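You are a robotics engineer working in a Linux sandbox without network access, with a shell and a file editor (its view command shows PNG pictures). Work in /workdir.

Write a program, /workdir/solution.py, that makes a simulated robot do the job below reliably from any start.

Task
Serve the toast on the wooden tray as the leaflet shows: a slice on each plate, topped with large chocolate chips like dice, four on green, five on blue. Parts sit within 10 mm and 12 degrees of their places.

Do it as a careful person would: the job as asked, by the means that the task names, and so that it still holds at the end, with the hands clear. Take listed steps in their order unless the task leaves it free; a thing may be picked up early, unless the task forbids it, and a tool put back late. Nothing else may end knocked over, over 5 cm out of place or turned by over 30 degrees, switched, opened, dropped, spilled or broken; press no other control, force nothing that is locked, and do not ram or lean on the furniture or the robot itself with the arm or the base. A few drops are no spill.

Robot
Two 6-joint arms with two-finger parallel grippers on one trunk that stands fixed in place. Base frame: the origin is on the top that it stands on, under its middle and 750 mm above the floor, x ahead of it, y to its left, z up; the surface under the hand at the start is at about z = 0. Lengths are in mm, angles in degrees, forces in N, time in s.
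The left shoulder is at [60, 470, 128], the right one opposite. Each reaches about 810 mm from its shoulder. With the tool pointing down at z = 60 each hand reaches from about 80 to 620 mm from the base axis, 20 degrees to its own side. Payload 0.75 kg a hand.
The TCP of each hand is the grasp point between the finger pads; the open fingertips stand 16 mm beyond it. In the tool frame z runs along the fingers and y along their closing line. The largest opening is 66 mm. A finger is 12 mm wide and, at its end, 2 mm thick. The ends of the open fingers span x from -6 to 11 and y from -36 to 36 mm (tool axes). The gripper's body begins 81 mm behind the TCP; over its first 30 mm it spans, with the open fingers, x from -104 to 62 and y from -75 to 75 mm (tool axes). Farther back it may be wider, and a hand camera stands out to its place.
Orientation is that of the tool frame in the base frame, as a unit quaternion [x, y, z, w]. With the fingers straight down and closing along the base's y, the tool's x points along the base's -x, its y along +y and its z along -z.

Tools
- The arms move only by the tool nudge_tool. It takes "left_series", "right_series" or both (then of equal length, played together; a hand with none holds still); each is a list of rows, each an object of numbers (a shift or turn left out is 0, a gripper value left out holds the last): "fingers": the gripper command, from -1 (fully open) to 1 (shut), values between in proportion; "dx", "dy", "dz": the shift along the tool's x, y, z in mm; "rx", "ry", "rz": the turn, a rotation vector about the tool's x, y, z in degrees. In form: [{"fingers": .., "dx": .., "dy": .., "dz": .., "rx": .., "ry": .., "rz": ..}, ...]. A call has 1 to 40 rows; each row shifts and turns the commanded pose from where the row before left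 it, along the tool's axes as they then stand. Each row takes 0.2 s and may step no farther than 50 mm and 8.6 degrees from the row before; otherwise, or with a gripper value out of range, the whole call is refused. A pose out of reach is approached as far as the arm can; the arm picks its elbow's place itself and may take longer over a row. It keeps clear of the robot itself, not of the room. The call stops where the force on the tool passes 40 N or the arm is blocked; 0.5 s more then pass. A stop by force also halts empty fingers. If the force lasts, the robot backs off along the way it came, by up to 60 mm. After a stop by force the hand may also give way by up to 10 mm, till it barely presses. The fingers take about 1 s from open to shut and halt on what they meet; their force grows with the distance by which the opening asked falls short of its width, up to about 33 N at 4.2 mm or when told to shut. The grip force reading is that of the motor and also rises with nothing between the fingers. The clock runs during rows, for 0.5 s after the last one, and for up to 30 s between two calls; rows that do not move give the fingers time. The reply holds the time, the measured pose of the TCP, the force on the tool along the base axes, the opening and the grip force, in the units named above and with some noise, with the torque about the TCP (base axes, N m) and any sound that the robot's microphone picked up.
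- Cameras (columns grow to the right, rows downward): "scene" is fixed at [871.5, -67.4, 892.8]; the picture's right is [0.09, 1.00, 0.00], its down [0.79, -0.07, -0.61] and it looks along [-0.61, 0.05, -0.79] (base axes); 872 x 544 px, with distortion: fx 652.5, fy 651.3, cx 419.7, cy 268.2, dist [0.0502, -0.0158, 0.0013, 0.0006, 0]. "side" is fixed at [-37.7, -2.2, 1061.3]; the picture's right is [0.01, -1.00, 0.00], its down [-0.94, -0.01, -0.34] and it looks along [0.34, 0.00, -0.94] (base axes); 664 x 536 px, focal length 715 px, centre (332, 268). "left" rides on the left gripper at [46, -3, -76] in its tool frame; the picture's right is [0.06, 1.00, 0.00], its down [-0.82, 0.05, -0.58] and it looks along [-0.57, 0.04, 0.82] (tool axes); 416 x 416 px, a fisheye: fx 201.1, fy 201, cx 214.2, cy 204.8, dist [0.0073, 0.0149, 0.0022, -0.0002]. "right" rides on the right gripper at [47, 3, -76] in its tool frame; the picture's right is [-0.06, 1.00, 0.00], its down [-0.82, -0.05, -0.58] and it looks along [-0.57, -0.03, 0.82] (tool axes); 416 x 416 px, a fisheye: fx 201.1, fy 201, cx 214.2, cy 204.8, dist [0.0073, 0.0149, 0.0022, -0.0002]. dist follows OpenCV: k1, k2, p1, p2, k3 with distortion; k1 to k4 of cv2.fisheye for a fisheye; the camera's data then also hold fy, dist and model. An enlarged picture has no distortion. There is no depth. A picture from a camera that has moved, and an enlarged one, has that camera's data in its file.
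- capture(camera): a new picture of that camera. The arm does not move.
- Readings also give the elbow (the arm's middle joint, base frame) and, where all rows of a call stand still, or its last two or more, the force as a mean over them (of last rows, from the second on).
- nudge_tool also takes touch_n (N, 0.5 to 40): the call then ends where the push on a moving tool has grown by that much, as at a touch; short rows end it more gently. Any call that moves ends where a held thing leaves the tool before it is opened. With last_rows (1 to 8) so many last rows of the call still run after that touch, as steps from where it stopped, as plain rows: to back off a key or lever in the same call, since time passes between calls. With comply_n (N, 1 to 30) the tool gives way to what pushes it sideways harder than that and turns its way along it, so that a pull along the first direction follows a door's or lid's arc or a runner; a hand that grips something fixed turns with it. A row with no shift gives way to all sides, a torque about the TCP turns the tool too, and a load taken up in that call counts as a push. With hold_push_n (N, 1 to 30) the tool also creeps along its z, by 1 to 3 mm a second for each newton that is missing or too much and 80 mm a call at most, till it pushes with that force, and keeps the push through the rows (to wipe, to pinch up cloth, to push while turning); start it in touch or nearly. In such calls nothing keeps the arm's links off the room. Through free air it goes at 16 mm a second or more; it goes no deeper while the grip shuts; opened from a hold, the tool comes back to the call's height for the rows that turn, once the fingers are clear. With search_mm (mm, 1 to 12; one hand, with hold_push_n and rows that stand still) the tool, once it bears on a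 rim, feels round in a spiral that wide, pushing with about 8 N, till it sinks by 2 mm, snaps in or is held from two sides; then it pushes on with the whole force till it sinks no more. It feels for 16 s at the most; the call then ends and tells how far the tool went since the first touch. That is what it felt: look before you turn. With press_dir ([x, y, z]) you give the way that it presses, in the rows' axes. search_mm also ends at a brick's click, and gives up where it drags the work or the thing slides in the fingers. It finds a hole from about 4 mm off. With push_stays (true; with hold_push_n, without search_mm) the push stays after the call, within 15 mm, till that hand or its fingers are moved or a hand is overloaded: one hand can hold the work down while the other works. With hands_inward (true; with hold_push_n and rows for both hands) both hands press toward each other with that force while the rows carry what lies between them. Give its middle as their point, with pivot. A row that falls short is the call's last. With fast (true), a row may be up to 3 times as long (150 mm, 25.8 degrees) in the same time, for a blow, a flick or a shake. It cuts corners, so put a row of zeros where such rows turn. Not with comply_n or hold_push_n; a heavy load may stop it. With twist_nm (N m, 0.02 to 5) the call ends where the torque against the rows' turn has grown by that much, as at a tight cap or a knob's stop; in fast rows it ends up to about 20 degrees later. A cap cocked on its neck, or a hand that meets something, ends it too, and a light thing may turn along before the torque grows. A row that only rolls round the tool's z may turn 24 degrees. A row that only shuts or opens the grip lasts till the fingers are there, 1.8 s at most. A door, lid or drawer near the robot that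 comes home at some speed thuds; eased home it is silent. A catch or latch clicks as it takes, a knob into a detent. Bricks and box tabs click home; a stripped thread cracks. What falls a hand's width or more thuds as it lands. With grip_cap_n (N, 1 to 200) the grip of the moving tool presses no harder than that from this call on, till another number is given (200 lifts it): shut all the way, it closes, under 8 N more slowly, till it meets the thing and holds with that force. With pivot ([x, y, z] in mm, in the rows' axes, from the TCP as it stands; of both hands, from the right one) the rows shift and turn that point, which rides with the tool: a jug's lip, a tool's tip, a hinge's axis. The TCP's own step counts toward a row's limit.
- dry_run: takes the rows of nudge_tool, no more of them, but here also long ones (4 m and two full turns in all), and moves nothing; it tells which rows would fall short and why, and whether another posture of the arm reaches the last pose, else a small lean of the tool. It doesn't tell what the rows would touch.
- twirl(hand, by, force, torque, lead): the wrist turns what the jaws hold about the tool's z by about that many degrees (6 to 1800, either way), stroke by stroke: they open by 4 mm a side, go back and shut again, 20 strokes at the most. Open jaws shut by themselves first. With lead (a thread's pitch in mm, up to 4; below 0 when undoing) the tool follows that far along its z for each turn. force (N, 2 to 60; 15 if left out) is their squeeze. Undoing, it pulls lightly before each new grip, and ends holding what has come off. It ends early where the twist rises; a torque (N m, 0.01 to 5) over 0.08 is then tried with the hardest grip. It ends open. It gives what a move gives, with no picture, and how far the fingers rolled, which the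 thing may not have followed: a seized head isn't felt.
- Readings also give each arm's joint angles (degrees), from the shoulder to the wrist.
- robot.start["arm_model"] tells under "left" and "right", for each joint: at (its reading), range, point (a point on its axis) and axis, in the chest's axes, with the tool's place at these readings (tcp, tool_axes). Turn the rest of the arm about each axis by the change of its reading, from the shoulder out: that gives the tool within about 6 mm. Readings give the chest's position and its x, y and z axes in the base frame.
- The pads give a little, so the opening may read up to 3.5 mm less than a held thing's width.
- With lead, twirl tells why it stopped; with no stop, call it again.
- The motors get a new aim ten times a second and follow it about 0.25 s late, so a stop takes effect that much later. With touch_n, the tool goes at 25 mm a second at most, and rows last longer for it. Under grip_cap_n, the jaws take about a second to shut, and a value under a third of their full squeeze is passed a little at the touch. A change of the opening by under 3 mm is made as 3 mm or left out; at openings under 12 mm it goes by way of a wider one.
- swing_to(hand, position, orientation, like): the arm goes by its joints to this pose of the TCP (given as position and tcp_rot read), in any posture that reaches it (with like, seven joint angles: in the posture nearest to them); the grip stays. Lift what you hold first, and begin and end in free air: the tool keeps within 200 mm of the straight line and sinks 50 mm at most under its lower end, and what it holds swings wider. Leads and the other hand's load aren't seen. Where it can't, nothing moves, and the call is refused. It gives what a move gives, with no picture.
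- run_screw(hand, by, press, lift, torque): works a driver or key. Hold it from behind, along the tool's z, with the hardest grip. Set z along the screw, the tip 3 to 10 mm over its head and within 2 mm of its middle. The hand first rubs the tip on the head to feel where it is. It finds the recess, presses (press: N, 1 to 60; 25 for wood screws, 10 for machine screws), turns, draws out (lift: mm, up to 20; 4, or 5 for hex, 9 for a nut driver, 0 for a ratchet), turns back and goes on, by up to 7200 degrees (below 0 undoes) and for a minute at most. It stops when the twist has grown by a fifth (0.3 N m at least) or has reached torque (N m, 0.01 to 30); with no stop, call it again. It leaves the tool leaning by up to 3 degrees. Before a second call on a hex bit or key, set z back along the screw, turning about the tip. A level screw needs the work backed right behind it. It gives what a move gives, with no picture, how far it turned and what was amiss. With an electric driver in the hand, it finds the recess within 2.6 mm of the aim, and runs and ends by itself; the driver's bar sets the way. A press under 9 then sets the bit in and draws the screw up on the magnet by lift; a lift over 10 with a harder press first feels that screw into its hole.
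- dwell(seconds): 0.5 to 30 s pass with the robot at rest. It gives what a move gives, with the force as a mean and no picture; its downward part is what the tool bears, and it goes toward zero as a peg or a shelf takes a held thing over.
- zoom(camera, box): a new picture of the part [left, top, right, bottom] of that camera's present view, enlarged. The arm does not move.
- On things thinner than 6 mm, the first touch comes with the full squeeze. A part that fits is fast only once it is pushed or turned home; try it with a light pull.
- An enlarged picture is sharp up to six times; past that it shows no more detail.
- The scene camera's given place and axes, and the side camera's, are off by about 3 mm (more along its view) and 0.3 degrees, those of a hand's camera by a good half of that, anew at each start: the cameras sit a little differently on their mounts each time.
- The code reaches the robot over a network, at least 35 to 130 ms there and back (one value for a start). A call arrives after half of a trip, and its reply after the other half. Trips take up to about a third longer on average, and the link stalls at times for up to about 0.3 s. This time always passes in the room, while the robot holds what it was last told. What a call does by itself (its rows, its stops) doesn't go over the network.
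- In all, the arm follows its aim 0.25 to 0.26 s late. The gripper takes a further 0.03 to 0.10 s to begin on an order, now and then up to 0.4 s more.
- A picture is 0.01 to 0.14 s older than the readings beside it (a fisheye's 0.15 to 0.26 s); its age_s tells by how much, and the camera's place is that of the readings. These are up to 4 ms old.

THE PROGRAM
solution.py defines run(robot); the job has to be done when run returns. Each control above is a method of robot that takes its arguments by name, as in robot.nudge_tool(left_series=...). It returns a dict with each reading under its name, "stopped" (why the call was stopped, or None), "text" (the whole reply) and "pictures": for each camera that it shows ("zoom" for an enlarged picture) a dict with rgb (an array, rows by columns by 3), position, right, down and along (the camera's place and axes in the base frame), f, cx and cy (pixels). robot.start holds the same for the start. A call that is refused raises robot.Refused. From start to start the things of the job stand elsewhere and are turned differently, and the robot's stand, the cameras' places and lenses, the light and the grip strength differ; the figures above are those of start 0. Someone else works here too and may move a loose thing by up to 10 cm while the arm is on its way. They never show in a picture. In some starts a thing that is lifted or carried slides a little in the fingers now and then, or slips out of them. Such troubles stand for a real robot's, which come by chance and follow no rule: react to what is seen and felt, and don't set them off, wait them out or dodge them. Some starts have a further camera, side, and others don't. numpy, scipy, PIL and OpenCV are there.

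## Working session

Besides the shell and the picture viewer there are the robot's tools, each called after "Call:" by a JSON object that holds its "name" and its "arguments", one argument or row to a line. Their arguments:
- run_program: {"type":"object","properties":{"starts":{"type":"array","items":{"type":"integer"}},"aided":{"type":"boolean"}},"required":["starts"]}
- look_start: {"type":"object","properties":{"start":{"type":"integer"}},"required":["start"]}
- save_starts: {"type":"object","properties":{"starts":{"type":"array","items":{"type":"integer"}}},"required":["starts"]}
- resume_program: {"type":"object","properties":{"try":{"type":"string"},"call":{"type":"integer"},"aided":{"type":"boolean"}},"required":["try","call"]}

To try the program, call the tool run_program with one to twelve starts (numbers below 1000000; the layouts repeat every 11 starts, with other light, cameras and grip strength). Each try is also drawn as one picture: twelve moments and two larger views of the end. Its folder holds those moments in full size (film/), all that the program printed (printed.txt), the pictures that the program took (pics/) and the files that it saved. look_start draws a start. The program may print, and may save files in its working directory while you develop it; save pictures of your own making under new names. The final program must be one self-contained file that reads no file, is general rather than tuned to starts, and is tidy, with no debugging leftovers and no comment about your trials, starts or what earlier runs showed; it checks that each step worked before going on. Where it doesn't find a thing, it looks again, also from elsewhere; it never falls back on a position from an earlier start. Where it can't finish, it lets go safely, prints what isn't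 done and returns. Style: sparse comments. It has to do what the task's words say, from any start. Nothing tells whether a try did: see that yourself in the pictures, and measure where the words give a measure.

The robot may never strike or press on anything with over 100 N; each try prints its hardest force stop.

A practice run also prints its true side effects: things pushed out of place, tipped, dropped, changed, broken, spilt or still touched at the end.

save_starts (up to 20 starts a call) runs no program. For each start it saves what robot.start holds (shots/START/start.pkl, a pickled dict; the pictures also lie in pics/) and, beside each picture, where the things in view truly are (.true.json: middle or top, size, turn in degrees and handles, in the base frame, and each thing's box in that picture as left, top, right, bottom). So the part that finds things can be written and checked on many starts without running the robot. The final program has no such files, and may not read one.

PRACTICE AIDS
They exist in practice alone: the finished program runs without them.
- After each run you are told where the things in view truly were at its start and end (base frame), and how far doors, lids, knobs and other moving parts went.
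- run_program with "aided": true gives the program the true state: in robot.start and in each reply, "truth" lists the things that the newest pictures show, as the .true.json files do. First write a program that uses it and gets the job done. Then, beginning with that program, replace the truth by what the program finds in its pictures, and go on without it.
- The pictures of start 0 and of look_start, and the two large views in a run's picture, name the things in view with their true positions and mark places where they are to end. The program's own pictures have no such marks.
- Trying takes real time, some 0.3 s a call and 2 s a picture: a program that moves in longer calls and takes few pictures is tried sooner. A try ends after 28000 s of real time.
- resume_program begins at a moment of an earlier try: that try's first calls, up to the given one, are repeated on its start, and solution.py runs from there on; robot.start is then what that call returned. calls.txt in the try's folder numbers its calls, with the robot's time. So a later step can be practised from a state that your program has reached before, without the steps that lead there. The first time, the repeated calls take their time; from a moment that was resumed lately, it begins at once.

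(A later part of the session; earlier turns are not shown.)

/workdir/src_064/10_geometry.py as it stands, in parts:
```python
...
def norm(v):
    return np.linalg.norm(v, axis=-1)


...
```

```bash
cd /workdir && cat > dev/score.py <<'E'
"""stdin lines: start | tray x y yaw | green x y | blue x y | s x y yaw | s x y yaw | chips x y ..."""
import sys,numpy as np
R=lambda a:np.array([[np.cos(np.radians(a)),-np.sin(np.radians(a))],[np.sin(np.radians(a)),np.cos(np.radians(a))]])
C=[(-24,27),(24,27),(-24,-27),(24,-27)]
for line in sys.stdin:
    n,tr,g,b,s1,s2,ch=[np.array(p.split(),float) for p in line.split('|')]; ch=ch.reshape(-1,2); assert len(ch)==9
    yaw=tr[2]+180*((R(tr[2]).T@(b-g))[0]<0); out=[]
    for p,u,spots in((g,-81,C),(b,81,C+[(0,0)])):
        P=tr[:2]+R(yaw)@[u,0]; s=min((s1,s2),key=lambda s:np.linalg.norm(s[:2]-P)); dy=(s[2]-yaw+90)%180-90
        S=s[:2]-R(yaw+dy)@[0,2.7]; d=np.linalg.norm
        c=lambda O,a:max(d(ch-O-R(a)@q,axis=1).min() for q in spots)
        out.append(f'plate {d(p-P):.1f} slice {d(S-P):.1f}/{d(S-p):.1f} y{dy:.0f} chips {c(P,yaw):.1f}/{c(S,yaw+dy):.1f}')
    print(int(n[0]),' | '.join(out))
E
python3 dev/score.py <<'E'
211|287 28 177|206 31|368 22|208 30 175|368 32 -3|392 -1 232 54 181 5 229 2 369 30 394 55 338 1 185 60 345 57
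212|260 -45 4|180 -54|340 -40|178 -47 -178|340 -31 -175|201 -24 205 -76 342 -38 316 -12 363 -9 367 -62 155 -26 155 -79 319 -69
213|273 -40 -171|194 -53|355 -28|192 -46 -171|351 -22 -172|332 -57 325 -3 380 -51 166 -29 212 -20 372 4 351 -25 221 -74 173 -83
214|269 8 -15|194 27|348 -14|193 36 166|349 -8 -18|350 -11 208 -3 362 -43 317 -29 175 64 379 9 333 21 159 11 220 51
215|274 -12 1|192 -16|353 -11|192 -9 -178|350 -6 -178|378 -36 217 -40 350 -11 327 16 168 15 378 19 328 -37 170 -41 216 16
216|286 20 173|205 28|365 8|366 15 -4|205 35 177|340 -14 345 40 369 12 227 2 177 6 182 60 387 -19 393 39 230 56
217|243 -1 -90|239 81|242 -82|249 81 -93|249 -79 -89|275 104 222 107 220 56 246 -79 274 -56 218 -59 219 -107 271 55 273 -105
218|242 9 90|239 90|242 -70|245 -71 -88|246 96 -90|271 -96 243 -72 270 -48 271 115 268 68 217 -97 214 -49 214 70 217 118
219|266 -14 21|341 15|190 -40|343 13 25|188 -43 -163|199 -9 220 -60 187 -42 307 30 352 51 375 -2 157 -25 173 -77 330 -21
220|255 17 22|331 45|185 -13|185 -15 -161|337 46 30|169 -48 367 32 195 20 152 2 301 63 182 -12 213 -30 322 9 343 80
221|281 12 83|283 93|271 -71|278 -71 -96|287 91 -102|244 -93 302 -51 297 -97 247 -44 309 66 265 122 255 74 272 -73 315 110
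E
python3 - <<'E'
import glob,cv2,numpy as np
from PIL import Image
T=[]
for s in range(211,222):
    d=f'/workdir/runs/065_start{s}/pics/'
    fs=sorted(f for f in glob.glob(d+'*.png') if f.endswith(('right.png','left.png')))
    for f in (fs[-6],fs[-2]):
        im=np.array(Image.open(f).convert('RGB'))[20:330,50:360].copy(); cv2.putText(im,str(s),(4,20),0,.6,(255,0,0),2); T.append(im)
while len(T)%6: T.append(T[0]*0)
Image.fromarray(np.vstack([np.hstack(T[i:i+6]) for i in range(0,len(T),6)])).save('/tmp/ends065.png')
E
```

```text
211 plate 1.2 slice 5.2/4.1 y-2 chips 4.0/3.9 | plate 1.8 slice 5.5/7.3 y0 chips 6.3/5.2
212 plate 3.4 slice 1.5/4.7 y-2 chips 2.2/3.1 | plate 1.0 slice 5.7/6.3 y1 chips 2.6/6.3
213 plate 1.1 slice 4.0/4.6 y0 chips 2.3/3.9 | plate 2.1 slice 3.1/4.9 y-1 chips 3.1/3.1
214 plate 3.8 slice 4.7/6.6 y1 chips 2.8/4.5 | plate 1.3 slice 2.6/3.4 y-3 chips 3.8/1.9
215 plate 2.8 slice 1.9/4.3 y1 chips 2.1/2.2 | plate 2.0 slice 5.2/3.7 y1 chips 5.0/4.9
216 plate 2.0 slice 2.5/4.3 y4 chips 3.5/2.5 | plate 2.5 slice 2.3/4.4 y3 chips 5.0/3.2
217 plate 4.1 slice 3.5/7.3 y-3 chips 6.7/3.2 | plate 1.0 slice 4.4/5.2 y1 chips 4.5/3.6
218 plate 3.0 slice 6.1/7.4 y0 chips 4.5/5.0 | plate 2.0 slice 1.0/1.1 y2 chips 2.2/2.4
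219 plate 0.6 slice 0.5/1.0 y4 chips 3.2/3.1 | plate 3.1 slice 4.1/2.8 y-4 chips 4.7/3.8
220 plate 2.5 slice 5.6/5.7 y8 chips 5.9/7.5 | plate 5.1 slice 4.3/1.0 y-3 chips 4.5/3.3
221 plate 7.9 slice 6.6/2.0 y-5 chips 6.5/4.8 | plate 2.6 slice 4.8/4.3 y1 chips 4.8/4.0
```

View /tmp/ends065.png

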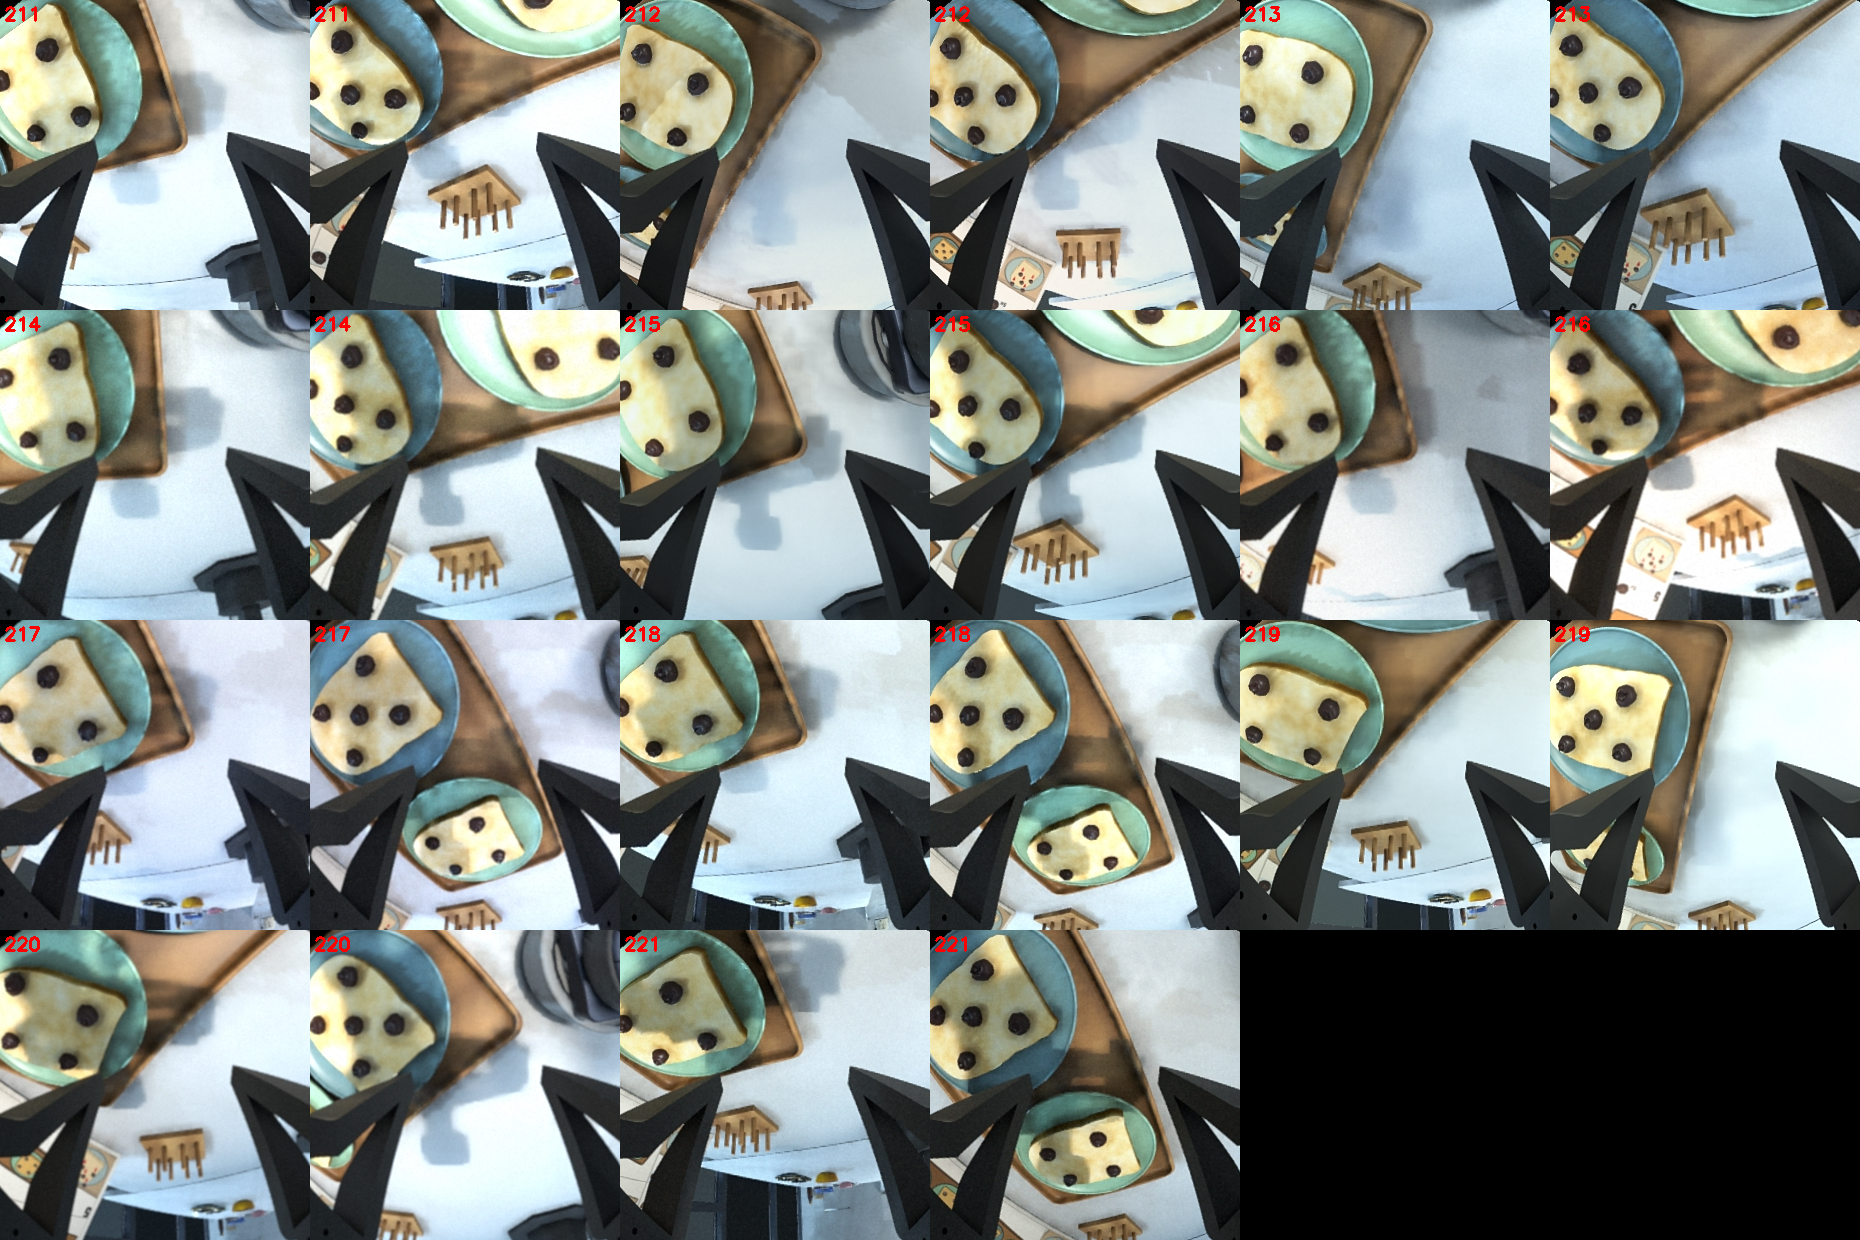

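```bash
cd /workdir; cmp solution.py sol_065.py && echo same
```

```text
same
```

Call:
{"name": "run_program", "arguments": {
  "starts": [5001,5002,5003,5004,5005,5006,5007,5008,5009,5010,5011,5012]
}}

```text
start 5001: the program ran to its end; ended at 745 s after 420 calls; force stops 0; side effects: none; picture: runs/066_start5001/film.png
truly, at the start (base frame, mm): wooden tray middle [286.0, 20.0, 9.0], turned 174.0 degrees; green plate middle [214.0, 306.0, 10.0], turned 174.0 degrees; toast slice middle [377.0, 262.0, 67.0], turned -84.0 degrees; large chocolate chip middle [458.0, -332.0, 10.0], turned -89.0 degrees; large chocolate chip middle [490.0, -307.0, 10.0], turned -42.0 degrees; large chocolate chip middle [491.0, -266.0, 10.0], turned 5.0 degrees; large chocolate chip middle [459.0, -240.0, 10.0], turned 52.0 degrees; blue plate middle [147.0, -254.0, 10.0], turned 90.0 degrees; toast slice middle [428.0, 268.0, 67.0], turned -84.0 degrees; large chocolate chip middle [419.0, -249.0, 10.0], turned 99.0 degrees; large chocolate chip middle [401.0, -286.0, 10.0], turned 146.0 degrees; large chocolate chip middle [418.0, -323.0, 10.0], turned -167.0 degrees; large chocolate chip middle [461.0, -296.0, 10.0], turned -120.0 degrees; large chocolate chip middle [434.0, -276.0, 10.0], turned -73.0 degrees; wide yellow dish middle [448.0, -286.0, 16.0], turned -89.0 degrees; wooden toast stand middle [403.0, 265.0, 28.0], turned -84.0 degrees
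truly, at the end (base frame, mm): wooden tray middle [286.0, 20.0, 9.0], turned 174.0 degrees; green plate middle [207.0, 25.0, 15.0], turned 169.0 degrees; toast slice middle [361.0, 19.0, 23.0], turned -4.0 degrees; large chocolate chip middle [386.0, -16.0, 34.0], turned -26.0 degrees; large chocolate chip middle [228.0, -4.0, 36.0], turned 8.0 degrees; large chocolate chip middle [363.0, 14.0, 35.0], turned 37.0 degrees; large chocolate chip middle [343.0, 44.0, 35.0], turned 83.0 degrees; blue plate middle [362.0, 11.0, 15.0], turned 60.0 degrees; toast slice middle [207.0, 23.0, 23.0], turned 178.0 degrees; large chocolate chip middle [185.0, 52.0, 34.0], turned 160.0 degrees; large chocolate chip middle [389.0, 40.0, 35.0], turned -137.0 degrees; large chocolate chip middle [337.0, -10.0, 35.0], turned -105.0 degrees; large chocolate chip middle [179.0, -1.0, 35.0], turned -59.0 degrees; large chocolate chip middle [232.0, 47.0, 34.0], turned -14.0 degrees; wooden toast stand middle [403.0, 265.0, 28.0], turned -84.0 degrees; wide yellow dish middle [453.0, -279.0, 16.0], turned -88.0 degrees
The toast is served.

start 5002: the program ran to its end; ended at 902 s after 491 calls; force stops 0; side effects: none; picture: runs/066_start5002/film.png
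truly, at the start (base frame, mm): wooden tray middle [245.0, 0.0, 9.0], turned -90.0 degrees; green plate middle [18.0, 178.0, 10.0], turned -17.0 degrees; toast slice middle [334.0, 283.0, 67.0], turned -94.0 degrees; large chocolate chip middle [378.0, -335.0, 10.0], turned -81.0 degrees; large chocolate chip middle [407.0, -305.0, 10.0], turned -34.0 degrees; large chocolate chip middle [402.0, -265.0, 10.0], turned 13.0 degrees; large chocolate chip middle [367.0, -244.0, 10.0], turned 60.0 degrees; blue plate middle [123.0, -274.0, 10.0], turned 179.0 degrees; toast slice middle [386.0, 280.0, 67.0], turned -94.0 degrees; large chocolate chip middle [329.0, -257.0, 10.0], turned 107.0 degrees; large chocolate chip middle [316.0, -296.0, 10.0], turned 154.0 degrees; large chocolate chip middle [338.0, -330.0, 10.0], turned -159.0 degrees; large chocolate chip middle [377.0, -299.0, 10.0], turned -112.0 degrees; large chocolate chip middle [347.0, -282.0, 10.0], turned -65.0 degrees; wide yellow dish middle [362.0, -290.0, 16.0], turned -81.0 degrees; leaflet middle [572.0, 28.0, 133.0], turned -90.0 degrees
truly, at the end (base frame, mm): wooden tray middle [243.0, 1.0, 9.0], turned -90.0 degrees; green plate middle [239.0, 81.0, 15.0], turned -47.0 degrees; toast slice middle [239.0, 77.0, 23.0], turned -92.0 degrees; large chocolate chip middle [265.0, 55.0, 35.0], turned -20.0 degrees; large chocolate chip middle [212.0, 56.0, 36.0], turned 27.0 degrees; large chocolate chip middle [248.0, -79.0, 35.0], turned 44.0 degrees; large chocolate chip middle [271.0, -56.0, 36.0], turned 91.0 degrees; blue plate middle [241.0, -80.0, 15.0], turned -118.0 degrees; toast slice middle [251.0, -80.0, 23.0], turned -90.0 degrees; large chocolate chip middle [272.0, -104.0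, 35.0], turned 136.0 degrees; large chocolate chip middle [219.0, -104.0, 34.0], turned -175.0 degrees; large chocolate chip middle [269.0, 105.0, 34.0], turned 179.0 degrees; large chocolate chip middle [214.0, 104.0, 35.0], turned 8.0 degrees; large chocolate chip middle [217.0, -56.0, 34.0], turned -20.0 degrees; wide yellow dish middle [362.0, -291.0, 16.0], turned -81.0 degrees; wooden toast stand middle [360.0, 281.0, 28.0], turned -94.0 degrees
The toast is served.

start 5003: the program ran to its end; ended at 794 s after 437 calls; force stops 0; side effects: none; picture: runs/066_start5003/film.png
truly, at the start (base frame, mm): wooden tray middle [242.0, 9.0, 9.0], turned 90.0 degrees; green plate middle [222.0, 350.0, 10.0], turned -117.0 degrees; toast slice middle [372.0, 300.0, 67.0], turned -85.0 degrees; large chocolate chip middle [403.0, -388.0, 10.0], turned -70.0 degrees; large chocolate chip middle [426.0, -354.0, 10.0], turned -23.0 degrees; large chocolate chip middle [413.0, -315.0, 10.0], turned 24.0 degrees; large chocolate chip middle [375.0, -301.0, 10.0], turned 71.0 degrees; blue plate middle [62.0, -269.0, 10.0], turned 97.0 degrees; toast slice middle [424.0, 304.0, 67.0], turned -85.0 degrees; large chocolate chip middle [340.0, -322.0, 10.0], turned 118.0 degrees; large chocolate chip middle [334.0, -362.0, 10.0], turned 165.0 degrees; large chocolate chip middle [362.0, -392.0, 10.0], turned -148.0 degrees; large chocolate chip middle [395.0, -353.0, 10.0], turned -101.0 degrees; large chocolate chip middle [363.0, -343.0, 10.0], turned -54.0 degrees; wide yellow dish middle [379.0, -348.0, 16.0], turned -70.0 degrees; leaflet middle [574.0, 20.0, 133.0], turned -90.0 degrees
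truly, at the end (base frame, mm): wooden tray middle [242.0, 9.0, 9.0], turned 90.0 degrees; green plate middle [239.0, 84.0, 15.0], turned 165.0 degrees; toast slice middle [242.0, -69.0, 23.0], turned -91.0 degrees; large chocolate chip middle [240.0, -73.0, 35.0], turned -5.0 degrees; large chocolate chip middle [216.0, 61.0, 35.0], turned 53.0 degrees; large chocolate chip middle [215.0, -95.0, 35.0], turned 69.0 degrees; large chocolate chip middle [215.0, -47.0, 35.0], turned 113.0 degrees; blue plate middle [236.0, -71.0, 15.0], turned 57.0 degrees; toast slice middle [245.0, 81.0, 23.0], turned -91.0 degrees; large chocolate chip middle [269.0, 110.0, 35.0], turned -135.0 degrees; large chocolate chip middle [268.0, -94.0, 35.0], turned -147.0 degrees; large chocolate chip middle [269.0, -47.0, 35.0], turned -106.0 degrees; large chocolate chip middle [216.0, 108.0, 34.0], turned 3.0 degrees; large chocolate chip middle [273.0, 62.0, 36.0], turned 51.0 degrees; wide yellow dish middle [386.0, -344.0, 16.0], turned -70.0 degrees; wooden toast stand middle [398.0, 302.0, 28.0], turned -84.0 degrees
The toast is served.

start 5004: the program ran to its end; ended at 822 s after 422 calls; force stops 0; side effects: none; picture: runs/066_start5004/film.png
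truly, at the start (base frame, mm): wooden tray middle [266.0, -14.0, 9.0], turned 21.0 degrees; green plate middle [173.0, 266.0, 10.0], turned -68.0 degrees; toast slice middle [408.0, 273.0, 67.0], turned -107.0 degrees; large chocolate chip middle [487.0, -388.0, 10.0], turned -119.0 degrees; large chocolate chip middle [527.0, -382.0, 10.0], turned -72.0 degrees; large chocolate chip middle [548.0, -347.0, 10.0], turned -25.0 degrees; large chocolate chip middle [534.0, -309.0, 10.0], turned 22.0 degrees; blue plate middle [243.0, -429.0, 10.0], turned -146.0 degrees; toast slice middle [458.0, 258.0, 67.0], turned -107.0 degrees; large chocolate chip middle [495.0, -296.0, 10.0], turned 69.0 degrees; large chocolate chip middle [461.0, -319.0, 10.0], turned 116.0 degrees; large chocolate chip middle [457.0, -360.0, 10.0], turned 163.0 degrees; large chocolate chip middle [507.0, -359.0, 10.0], turned -150.0 degrees; large chocolate chip middle [494.0, -328.0, 10.0], turned -103.0 degrees; wooden toast stand middle [433.0, 266.0, 28.0], turned -107.0 degrees; wide yellow dish middle [501.0, -343.0, 16.0], turned -119.0 degrees
truly, at the end (base frame, mm): wooden tray middle [273.0, -23.0, 9.0], turned 23.0 degrees; green plate middle [347.0, 8.0, 15.0], turned -85.0 degrees; toast slice middle [349.0, 7.0, 23.0], turned 29.0 degrees; large chocolate chip middle [184.0, -90.0, 35.0], turned -48.0 degrees; large chocolate chip middle [228.0, -73.0, 34.0], turned -11.0 degrees; large chocolate chip middle [196.0, -56.0, 35.0], turned 36.0 degrees; large chocolate chip middle [314.0, 21.0, 35.0], turned 82.0 degrees; blue plate middle [200.0, -55.0, 15.0], turned 86.0 degrees; toast slice middle [196.0, -58.0, 23.0], turned -163.0 degrees; large chocolate chip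 middle [358.0, 43.0, 35.0], turned 115.0 degrees; large chocolate chip middle [381.0, -6.0, 35.0], turned 177.0 degrees; large chocolate chip middle [164.0, -39.0, 36.0], turned -138.0 degrees; large chocolate chip middle [209.0, -22.0, 35.0], turned -95.0 degrees; large chocolate chip middle [337.0, -27.0, 35.0], turned -57.0 degrees; wide yellow dish middle [496.0, -346.0, 16.0], turned -120.0 degrees; wooden toast stand middle [433.0, 266.0, 28.0], turned -107.0 degrees
The toast is served.

start 5005: the program ran to its end; ended at 847 s after 468 calls; force stops 0; side effects: none; picture: runs/066_start5005/film.png
truly, at the start (base frame, mm): wooden tray middle [255.0, 17.0, 9.0], turned 22.0 degrees; green plate middle [122.0, 290.0, 10.0], turned 72.0 degrees; toast slice middle [349.0, 329.0, 67.0], turned -109.0 degrees; large chocolate chip middle [478.0, -306.0, 10.0], turned -107.0 degrees; large chocolate chip middle [516.0, -292.0, 10.0], turned -60.0 degrees; large chocolate chip middle [529.0, -253.0, 10.0], turned -13.0 degrees; large chocolate chip middle [507.0, -219.0, 10.0], turned 34.0 degrees; blue plate middle [201.0, -276.0, 10.0], turned 52.0 degrees; toast slice middle [398.0, 312.0, 67.0], turned -109.0 degrees; large chocolate chip middle [466.0, -215.0, 10.0], turned 81.0 degrees; large chocolate chip middle [438.0, -244.0, 10.0], turned 128.0 degrees; large chocolate chip middle [443.0, -285.0, 10.0], turned 175.0 degrees; large chocolate chip middle [492.0, -273.0, 10.0], turned -138.0 degrees; large chocolate chip middle [472.0, -246.0, 10.0], turned -91.0 degrees; leaflet middle [569.0, 83.0, 133.0], turned -91.0 degrees; wide yellow dish middle [482.0, -259.0, 16.0], turned -107.0 degrees
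truly, at the end (base frame, mm): wooden tray middle [255.0, 17.0, 9.0], turned 22.0 degrees; green plate middle [330.0, 46.0, 15.0], turned 64.0 degrees; toast slice middle [185.0, -20.0, 23.0], turned -159.0 degrees; large chocolate chip middle [192.0, 18.0, 35.0], turned -62.0 degrees; large chocolate chip middle [298.0, 62.0, 35.0], turned -7.0 degrees; large chocolate chip middle [166.0, -51.0, 35.0], turned 30.0 degrees; large chocolate chip middle [212.0, -33.0, 36.0], turned 79.0 degrees; blue plate middle [179.0, -13.0, 15.0], turned 63.0 degrees; toast slice middle [327.0, 42.0, 23.0], turned 19.0 degrees; large chocolate chip middle [341.0, 80.0, 35.0], turned 143.0 degrees; large chocolate chip middle [361.0, 26.0, 34.0], turned -171.0 degrees; large chocolate chip middle [150.0, 3.0, 34.0], turned -127.0 degrees; large chocolate chip middle [180.0, -17.0, 35.0], turned -62.0 degrees; large chocolate chip middle [315.0, 10.0, 35.0], turned -61.0 degrees; wooden toast stand middle [373.0, 320.0, 28.0], turned -109.0 degrees; wide yellow dish middle [480.0, -259.0, 16.0], turned -108.0 degrees
chip 4 on green: the chip is not where it was; looking again
The toast is served.

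start 5006: the program ran to its end; ended at 796 s after 428 calls; force stops 0; side effects: none; picture: runs/066_start5006/film.png
truly, at the start (base frame, mm): wooden tray middle [281.0, 12.0, 9.0], turned 83.0 degrees; green plate middle [158.0, 305.0, 10.0], turned 86.0 degrees; toast slice middle [351.0, 328.0, 67.0], turned -94.0 degrees; large chocolate chip middle [567.0, -281.0, 10.0], turned -52.0 degrees; large chocolate chip middle [578.0, -242.0, 10.0], turned -5.0 degrees; large chocolate chip middle [553.0, -209.0, 10.0], turned 42.0 degrees; large chocolate chip middle [512.0, -208.0, 10.0], turned 89.0 degrees; blue plate middle [148.0, -307.0, 10.0], turned -19.0 degrees; toast slice middle [403.0, 325.0, 67.0], turned -94.0 degrees; large chocolate chip middle [486.0, -239.0, 10.0], turned 136.0 degrees; large chocolate chip middle [494.0, -279.0, 10.0], turned -177.0 degrees; large chocolate chip middle [530.0, -298.0, 10.0], turned -130.0 degrees; large chocolate chip middle [548.0, -251.0, 10.0], turned -83.0 degrees; large chocolate chip middle [514.0, -251.0, 10.0], turned -36.0 degrees; leaflet middle [569.0, 142.0, 133.0], turned -92.0 degrees; wide yellow dish middle [531.0, -251.0, 16.0], turned -52.0 degrees
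truly, at the end (base frame, mm): wooden tray middle [281.0, 12.0, 9.0], turned 83.0 degrees; green plate middle [287.0, 90.0, 15.0], turned -88.0 degrees; toast slice middle [278.0, -68.0, 23.0], turned -96.0 degrees; large chocolate chip middle [249.0, -41.0, 35.0], turned -4.0 degrees; large chocolate chip middle [304.0, -49.0, 35.0], turned 27.0 degrees; large chocolate chip middle [275.0, -69.0, 35.0], turned 57.0 degrees; large chocolate chip middle [264.0, 68.0, 34.0], turned 122.0 degrees; blue plate middle [271.0, -68.0, 15.0], turned 141.0 degrees; toast slice middle [297.0, 88.0, 23.0], turned -96.0 degrees; large chocolate chip middle [267.0, 118.0, 34.0], turned -146.0 degrees; large chocolate chip middle [321.0, 109.0, 35.0], turned -86.0 degrees; large chocolate chip middle [244.0, -88.0, 35.0], turned -86.0 degrees; large chocolate chip middle [298.0, -95.0, 35.0], turned -34.0 degrees; large chocolate chip middle [319.0, 64.0, 36.0], turned 12.0 degrees; wooden toast stand middle [373.0, 327.0, 28.0], turned -93.0 degrees; wide yellow dish middle [541.0, -248.0, 16.0], turned -51.0 degrees
The toast is served.

start 5007: the program ran to its end; ended at 840 s after 462 calls; force stops 0; side effects: none; picture: runs/066_start5007/film.png
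truly, at the start (base frame, mm): wooden tray middle [287.0, 28.0, 9.0], turned 177.0 degrees; green plate middle [172.0, 271.0, 10.0], turned -28.0 degrees; toast slice middle [374.0, 240.0, 67.0], turned -90.0 degrees; large chocolate chip middle [486.0, -421.0, 10.0], turned -115.0 degrees; large chocolate chip middle [526.0, -413.0, 10.0], turned -68.0 degrees; large chocolate chip middle [544.0, -376.0, 10.0], turned -21.0 degrees; large chocolate chip middle [527.0, -339.0, 10.0], turned 26.0 degrees; blue plate middle [150.0, -197.0, 10.0], turned 11.0 degrees; toast slice middle [426.0, 239.0, 67.0], turned -90.0 degrees; large chocolate chip middle [487.0, -329.0, 10.0], turned 73.0 degrees; large chocolate chip middle [455.0, -354.0, 10.0], turned 120.0 degrees; large chocolate chip middle [454.0, -395.0, 10.0], turned 167.0 degrees; large chocolate chip middle [504.0, -390.0, 10.0], turned -146.0 degrees; large chocolate chip middle [489.0, -360.0, 10.0], turned -99.0 degrees; wide yellow dish middle [497.0, -375.0, 16.0], turned -115.0 degrees; wooden toast stand middle [400.0, 239.0, 28.0], turned -90.0 degrees
truly, at the end (base frame, mm): wooden tray middle [287.0, 28.0, 9.0], turned 177.0 degrees; green plate middle [206.0, 30.0, 15.0], turned 160.0 degrees; toast slice middle [207.0, 32.0, 23.0], turned 177.0 degrees; large chocolate chip middle [180.0, 6.0, 35.0], turned -23.0 degrees; large chocolate chip middle [230.0, 57.0, 35.0], turned -22.0 degrees; large chocolate chip middle [340.0, 2.0, 35.0], turned 23.0 degrees; large chocolate chip middle [391.0, 52.0, 35.0], turned 87.0 degrees; blue plate middle [365.0, 22.0, 15.0], turned 149.0 degrees; toast slice middle [363.0, 31.0, 23.0], turned -5.0 degrees; large chocolate chip middle [343.0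, 57.0, 36.0], turned 130.0 degrees; large chocolate chip middle [365.0, 27.0, 35.0], turned -165.0 degrees; large chocolate chip middle [387.0, -3.0, 34.0], turned -133.0 degrees; large chocolate chip middle [184.0, 60.0, 35.0], turned -87.0 degrees; large chocolate chip middle [228.0, 3.0, 35.0], turned -36.0 degrees; wide yellow dish middle [500.0, -373.0, 16.0], turned -115.0 degrees; wooden toast stand middle [400.0, 239.0, 28.0], turned -90.0 degrees
The toast is served.

start 5008: the program ran to its end; ended at 713 s after 396 calls; force stops 0; side effects: none; picture: runs/066_start5008/film.png
truly, at the start (base frame, mm): wooden tray middle [260.0, -45.0, 9.0], turned 4.0 degrees; green plate middle [208.0, 301.0, 10.0], turned -27.0 degrees; toast slice middle [404.0, 253.0, 67.0], turned -122.0 degrees; large chocolate chip middle [477.0, -319.0, 10.0], turned -102.0 degrees; large chocolate chip middle [514.0, -302.0, 10.0], turned -55.0 degrees; large chocolate chip middle [524.0, -262.0, 10.0], turned -8.0 degrees; large chocolate chip middle [499.0, -229.0, 10.0], turned 39.0 degrees; blue plate middle [278.0, -294.0, 10.0], turned -94.0 degrees; toast slice middle [448.0, 225.0, 67.0], turned -122.0 degrees; large chocolate chip middle [459.0, -229.0, 10.0], turned 86.0 degrees; large chocolate chip middle [432.0, -260.0, 10.0], turned 133.0 degrees; large chocolate chip middle [441.0, -300.0, 10.0], turned 180.0 degrees; large chocolate chip middle [488.0, -284.0, 10.0], turned -133.0 degrees; large chocolate chip middle [467.0, -258.0, 10.0], turned -86.0 degrees; wooden toast stand middle [426.0, 239.0, 28.0], turned -122.0 degrees; wide yellow dish middle [478.0, -271.0, 16.0], turned -102.0 degrees
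truly, at the end (base frame, mm): wooden tray middle [261.0, -45.0, 9.0], turned 4.0 degrees; green plate middle [178.0, -51.0, 15.0], turned -23.0 degrees; toast slice middle [177.0, -42.0, 23.0], turned -175.0 degrees; large chocolate chip middle [319.0, -68.0, 35.0], turned -57.0 degrees; large chocolate chip middle [313.0, -14.0, 35.0], turned -10.0 degrees; large chocolate chip middle [340.0, -39.0, 35.0], turned 22.0 degrees; large chocolate chip middle [204.0, -72.0, 34.0], turned 81.0 degrees; blue plate middle [342.0, -39.0, 15.0], turned -69.0 degrees; toast slice middle [341.0, -35.0, 23.0], turned -173.0 degrees; large chocolate chip middle [156.0, -76.0, 34.0], turned 130.0 degrees; large chocolate chip middle [153.0, -21.0, 35.0], turned 178.0 degrees; large chocolate chip middle [366.0, -63.0, 35.0], turned -152.0 degrees; large chocolate chip middle [360.0, -9.0, 35.0], turned -89.0 degrees; large chocolate chip middle [200.0, -20.0, 35.0], turned -41.0 degrees; wooden toast stand middle [426.0, 239.0, 28.0], turned -122.0 degrees; wide yellow dish middle [479.0, -271.0, 16.0], turned -103.0 degrees
The toast is served.

start 5009: the program ran to its end; ended at 753 s after 436 calls; force stops 0; side effects: none; picture: runs/066_start5009/film.png
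truly, at the start (base frame, mm): wooden tray middle [273.0, -42.0, 9.0], turned -170.0 degrees; green plate middle [206.0, 325.0, 10.0], turned -108.0 degrees; toast slice middle [399.0, 173.0, 67.0], turned -104.0 degrees; large chocolate chip middle [471.0, -366.0, 10.0], turned -84.0 degrees; large chocolate chip middle [501.0, -338.0, 10.0], turned -37.0 degrees; large chocolate chip middle [498.0, -297.0, 10.0], turned 10.0 degrees; large chocolate chip middle [464.0, -274.0, 10.0], turned 57.0 degrees; blue plate middle [242.0, -360.0, 10.0], turned -67.0 degrees; toast slice middle [450.0, 161.0, 67.0], turned -104.0 degrees; large chocolate chip middle [425.0, -286.0, 10.0], turned 104.0 degrees; large chocolate chip middle [410.0, -324.0, 10.0], turned 151.0 degrees; large chocolate chip middle [431.0, -360.0, 10.0], turned -162.0 degrees; large chocolate chip middle [471.0, -330.0, 10.0], turned -115.0 degrees; large chocolate chip middle [442.0, -312.0, 10.0], turned -68.0 degrees; wide yellow dish middle [457.0, -321.0, 16.0], turned -84.0 degrees; wooden toast stand middle [424.0, 167.0, 28.0], turned -104.0 degrees
truly, at the end (base frame, mm): wooden tray middle [273.0, -42.0, 9.0], turned -170.0 degrees; green plate middle [193.0, -61.0, 15.0], turned -89.0 degrees; toast slice middle [192.0, -53.0, 23.0], turned -170.0 degrees; large chocolate chip middle [369.0, 2.0, 35.0], turned -24.0 degrees; large chocolate chip middle [323.0, -6.0, 35.0], turned 10.0 degrees; large chocolate chip middle [167.0, -37.0, 35.0], turned 64.0 degrees; large chocolate chip middle [211.0, -26.0, 35.0], turned 101.0 degrees; blue plate middle [348.0, -32.0, 15.0], turned -71.0 degrees; toast slice middle [347.0, -25.0, 23.0], turned -172.0 degrees; large chocolate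 chip middle [174.0, -85.0, 35.0], turned 148.0 degrees; large chocolate chip middle [379.0, -50.0, 35.0], turned -180.0 degrees; large chocolate chip middle [331.0, -59.0, 35.0], turned -132.0 degrees; large chocolate chip middle [350.0, -28.0, 35.0], turned -69.0 degrees; large chocolate chip middle [222.0, -78.0, 34.0], turned -21.0 degrees; wide yellow dish middle [458.0, -320.0, 16.0], turned -84.0 degrees; wooden toast stand middle [424.0, 167.0, 28.0], turned -104.0 degrees
The toast is served.

start 5010: the program ran to its end; ended at 801 s after 441 calls; force stops 0; side effects: none; picture: runs/066_start5010/film.png
truly, at the start (base frame, mm): wooden tray middle [269.0, 9.0, 9.0], turned -15.0 degrees; green plate middle [179.0, 287.0, 10.0], turned -48.0 degrees; toast slice middle [413.0, 270.0, 67.0], turned -106.0 degrees; large chocolate chip middle [448.0, -435.0, 10.0], turned -90.0 degrees; large chocolate chip middle [481.0, -411.0, 10.0], turned -43.0 degrees; large chocolate chip middle [482.0, -370.0, 10.0], turned 4.0 degrees; large chocolate chip middle [451.0, -343.0, 10.0], turned 51.0 degrees; blue plate middle [166.0, -261.0, 10.0], turned 12.0 degrees; toast slice middle [463.0, 256.0, 67.0], turned -106.0 degrees; large chocolate chip middle [411.0, -351.0, 10.0], turned 98.0 degrees; large chocolate chip middle [392.0, -387.0, 10.0], turned 145.0 degrees; large chocolate chip middle [408.0, -424.0, 10.0], turned -168.0 degrees; large chocolate chip middle [452.0, -400.0, 10.0], turned -121.0 degrees; large chocolate chip middle [425.0, -378.0, 10.0], turned -74.0 degrees; wide yellow dish middle [439.0, -389.0, 16.0], turned -90.0 degrees; wooden toast stand middle [438.0, 263.0, 28.0], turned -106.0 degrees
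truly, at the end (base frame, mm): wooden tray middle [269.0, 9.0, 9.0], turned -15.0 degrees; green plate middle [190.0, 27.0, 15.0], turned -50.0 degrees; toast slice middle [191.0, 36.0, 23.0], turned 164.0 degrees; large chocolate chip middle [318.0, -31.0, 35.0], turned -45.0 degrees; large chocolate chip middle [330.0, 23.0, 36.0], turned 33.0 degrees; large chocolate chip middle [346.0, -8.0, 35.0], turned 64.0 degrees; large chocolate chip middle [208.0, 2.0, 34.0], turned 111.0 degrees; blue plate middle [348.0, -15.0, 15.0], turned -16.0 degrees; toast slice middle [348.0, -6.0, 23.0], turned -16.0 degrees; large chocolate chip middle [160.0, 12.0, 34.0], turned 174.0 degrees; large chocolate chip middle [174.0, 63.0, 35.0], turned -124.0 degrees; large chocolate chip middle [363.0, -44.0, 34.0], turned -123.0 degrees; large chocolate chip middle [379.0, 9.0, 35.0], turned -31.0 degrees; large chocolate chip middle [223.0, 51.0, 35.0], turned 1.0 degrees; wide yellow dish middle [437.0, -388.0, 16.0], turned -90.0 degrees; wooden toast stand middle [438.0, 263.0, 28.0], turned -106.0 degrees
The toast is served.

start 5011: the program ran to its end; ended at 794 s after 422 calls; force stops 0; side effects: none; picture: runs/066_start5011/film.png
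truly, at the start (base frame, mm): wooden tray middle [274.0, -12.0, 9.0], turned 1.0 degrees; green plate middle [163.0, 277.0, 10.0], turned 115.0 degrees; toast slice middle [431.0, 204.0, 67.0], turned -94.0 degrees; large chocolate chip middle [498.0, -424.0, 10.0], turned -79.0 degrees; large chocolate chip middle [526.0, -394.0, 10.0], turned -32.0 degrees; large chocolate chip middle [519.0, -353.0, 10.0], turned 15.0 degrees; large chocolate chip middle [484.0, -333.0, 10.0], turned 62.0 degrees; blue plate middle [263.0, -298.0, 10.0], turned -131.0 degrees; toast slice middle [483.0, 200.0, 67.0], turned -94.0 degrees; large chocolate chip middle [446.0, -348.0, 10.0], turned 109.0 degrees; large chocolate chip middle [434.0, -387.0, 10.0], turned 156.0 degrees; large chocolate chip middle [457.0, -421.0, 10.0], turned -157.0 degrees; large chocolate chip middle [495.0, -388.0, 10.0], turned -110.0 degrees; large chocolate chip middle [465.0, -372.0, 10.0], turned -63.0 degrees; wooden toast stand middle [457.0, 202.0, 28.0], turned -94.0 degrees; wide yellow dish middle [481.0, -380.0, 16.0], turned -79.0 degrees
truly, at the end (base frame, mm): wooden tray middle [274.0, -12.0, 9.0], turned 1.0 degrees; green plate middle [192.0, -15.0, 15.0], turned 137.0 degrees; toast slice middle [192.0, -8.0, 23.0], turned -177.0 degrees; large chocolate chip middle [356.0, -9.0, 35.0], turned -50.0 degrees; large chocolate chip middle [218.0, -40.0, 35.0], turned 28.0 degrees; large chocolate chip middle [381.0, -34.0, 34.0], turned 59.0 degrees; large chocolate chip middle [331.0, -37.0, 34.0], turned 106.0 degrees; blue plate middle [355.0, -14.0, 15.0], turned -119.0 degrees; toast slice middle [354.0, -6.0, 23.0], turned -178.0 degrees; large chocolate chip middle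 [164.0, 15.0, 35.0], turned -177.0 degrees; large chocolate chip middle [378.0, 20.0, 35.0], turned -119.0 degrees; large chocolate chip middle [329.0, 18.0, 35.0], turned -127.0 degrees; large chocolate chip middle [169.0, -39.0, 35.0], turned -37.0 degrees; large chocolate chip middle [216.0, 14.0, 35.0], turned -2.0 degrees; wide yellow dish middle [482.0, -379.0, 16.0], turned -80.0 degrees; wooden toast stand middle [457.0, 202.0, 28.0], turned -94.0 degrees
chip 5 on blue: the chip is not where it was; looking again
The toast is served.

start 5012: the program ran to its end; ended at 756 s after 412 calls; force stops 0; side effects: none; picture: runs/066_start5012/film.png
truly, at the start (base frame, mm): wooden tray middle [286.0, 20.0, 9.0], turned 174.0 degrees; green plate middle [214.0, 306.0, 10.0], turned 174.0 degrees; toast slice middle [377.0, 262.0, 67.0], turned -84.0 degrees; large chocolate chip middle [458.0, -332.0, 10.0], turned -89.0 degrees; large chocolate chip middle [490.0, -307.0, 10.0], turned -42.0 degrees; large chocolate chip middle [491.0, -266.0, 10.0], turned 5.0 degrees; large chocolate chip middle [459.0, -240.0, 10.0], turned 52.0 degrees; blue plate middle [147.0, -254.0, 10.0], turned 90.0 degrees; toast slice middle [428.0, 268.0, 67.0], turned -84.0 degrees; large chocolate chip middle [419.0, -249.0, 10.0], turned 99.0 degrees; large chocolate chip middle [401.0, -286.0, 10.0], turned 146.0 degrees; large chocolate chip middle [418.0, -323.0, 10.0], turned -167.0 degrees; large chocolate chip middle [461.0, -296.0, 10.0], turned -120.0 degrees; large chocolate chip middle [434.0, -276.0, 10.0], turned -73.0 degrees; wooden toast stand middle [403.0, 265.0, 28.0], turned -84.0 degrees; wide yellow dish middle [448.0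, -286.0, 16.0], turned -89.0 degrees
truly, at the end (base frame, mm): wooden tray middle [286.0, 20.0, 9.0], turned 174.0 degrees; green plate middle [205.0, 27.0, 15.0], turned 167.0 degrees; toast slice middle [366.0, 18.0, 23.0], turned -7.0 degrees; large chocolate chip middle [337.0, -11.0, 35.0], turned -45.0 degrees; large chocolate chip middle [346.0, 44.0, 35.0], turned 8.0 degrees; large chocolate chip middle [368.0, 11.0, 35.0], turned 43.0 degrees; large chocolate chip middle [227.0, 1.0, 35.0], turned 96.0 degrees; blue plate middle [364.0, 11.0, 15.0], turned 62.0 degrees; toast slice middle [206.0, 35.0, 23.0], turned 176.0 degrees; large chocolate chip middle [179.0, 6.0, 35.0], turned 160.0 degrees; large chocolate chip middle [182.0, 60.0, 35.0], turned -150.0 degrees; large chocolate chip middle [387.0, -16.0, 35.0], turned -103.0 degrees; large chocolate chip middle [395.0, 35.0, 35.0], turned -43.0 degrees; large chocolate chip middle [232.0, 56.0, 35.0], turned -13.0 degrees; wooden toast stand middle [402.0, 265.0, 28.0], turned -83.0 degrees; wide yellow dish middle [448.0, -281.0, 16.0], turned -87.0 degrees
The toast is served.
```

```bash
cd /workdir && python3 dev/score.py <<'E'
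5001|286 20 174|207 25|362 11|361 19 -4|207 23 178|386 -16 228 -4 363 14 343 44 185 52 389 40 337 -10 179 -1 232 47
5002|243 1 -90|239 81|241 -80|239 77 -92|251 -80 -90|265 55 212 56 248 -79 271 -56 272 -104 219 -104 269 105 214 104 217 -56
5003|242 9 90|239 84|236 -71|242 -69 -91|245 81 -91|240 -73 216 61 215 -95 215 -47 269 110 268 -94 269 -47 216 108 273 62
5004|273 -23 23|347 8|200 -55|349 7 29|196 -58 -163|184 -90 228 -73 196 -56 314 21 358 43 381 -6 164 -39 209 -22 337 -27
5005|255 17 22|330 46|179 -13|185 -20 -159|327 42 19|192 18 298 62 166 -51 212 -33 341 80 361 26 150 3 180 -17 315 10
5006|281 12 83|287 90|271 -68|278 -68 -96|297 88 -96|249 -41 304 -49 275 -69 264 68 267 118 321 109 244 -88 298 -95 319 64
5007|287 28 177|206 30|365 22|207 32 177|363 31 -5|180 6 230 57 340 2 391 52 343 57 365 27 387 -3 184 60 228 3
5008|261 -45 4|178 -51|342 -39|177 -42 -175|341 -35 -173|319 -68 313 -14 340 -39 204 -72 156 -76 153 -21 366 -63 360 -9 200 -20
5009|273 -42 -170|193 -61|348 -32|192 -53 -170|347 -25 -172|369 2 323 -6 167 -37 211 -26 174 -85 379 -50 331 -59 350 -28 222 -78
5010|269 9 -15|190 27|348 -15|191 36 164|348 -6 -16|318 -31 330 23 346 -8 208 2 160 12 174 63 363 -44 379 9 223 51
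5011|274 -12 1|192 -15|355 -14|192 -8 -177|354 -6 -178|356 -9 218 -40 381 -34 331 -37 164 15 378 20 329 18 169 -39 216 14
5012|286 20 174|205 27|364 11|366 18 -7|206 35 176|337 -11 346 44 368 11 227 1 179 6 182 60 387 -16 395 35 232 56
E
python3 - <<'E'
import glob,cv2,numpy as np
from PIL import Image
T=[]
for s in range(5001,5013):
    d=f'/workdir/runs/066_start{s}/pics/'
    fs=sorted(f for f in glob.glob(d+'*.png') if f.endswith(('right.png','left.png')))
    for f in (fs[-5],fs[-1]):
        im=cv2.resize(np.array(Image.open(f).convert('RGB'))[20:220,110:310],None,fx=1.5,fy=1.5,interpolation=cv2.INTER_CUBIC); cv2.putText(im,str(s),(4,20),0,.6,(255,0,0),2); T.append(im)
Image.fromarray(np.vstack([np.hstack(T[i:i+6]) for i in range(0,len(T),6)])).save('/tmp/ends066.png')
E
```

```text
5001 plate 3.8 slice 8.3/4.7 y4 chips 5.9/5.7 | plate 4.6 slice 7.5/5.4 y2 chips 5.9/4.8
5002 plate 4.1 slice 8.3/4.7 y-2 chips 5.8/6.9 | plate 2.0 slice 5.3/7.3 y0 chips 5.1/4.3
5003 plate 6.7 slice 9.0/4.4 y-1 chips 6.1/6.8 | plate 6.1 slice 4.1/3.9 y-1 chips 2.2/4.1
5004 plate 0.9 slice 0.7/1.5 y6 chips 3.3/3.5 | plate 1.6 slice 3.3/4.8 y-6 chips 4.2/4.2
5005 plate 1.3 slice 4.9/4.1 y-3 chips 5.5/3.5 | plate 1.0 slice 5.8/6.7 y-1 chips 4.0/5.3
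5006 plate 4.6 slice 5.4/7.5 y1 chips 4.8/4.2 | plate 0.4 slice 4.2/4.3 y1 chips 3.9/2.4
5007 plate 2.2 slice 3.0/1.1 y0 chips 1.8/3.0 | plate 3.4 slice 6.9/6.7 y-2 chips 5.5/3.8
5008 plate 2.2 slice 6.7/6.4 y1 chips 4.6/4.5 | plate 0.4 slice 1.7/1.5 y3 chips 4.2/2.8
5009 plate 4.9 slice 0.9/5.4 y0 chips 4.0/4.7 | plate 6.3 slice 5.4/4.4 y-2 chips 2.8/4.2
5010 plate 3.1 slice 3.5/6.4 y-1 chips 4.5/3.0 | plate 3.1 slice 3.4/6.4 y-1 chips 4.2/3.3
5011 plate 1.9 slice 2.9/4.3 y2 chips 4.9/3.8 | plate 3.4 slice 2.1/5.4 y1 chips 3.5/2.2
5012 plate 1.5 slice 3.9/5.4 y2 chips 3.2/2.8 | plate 2.6 slice 3.9/4.6 y-1 chips 3.4/4.9
```

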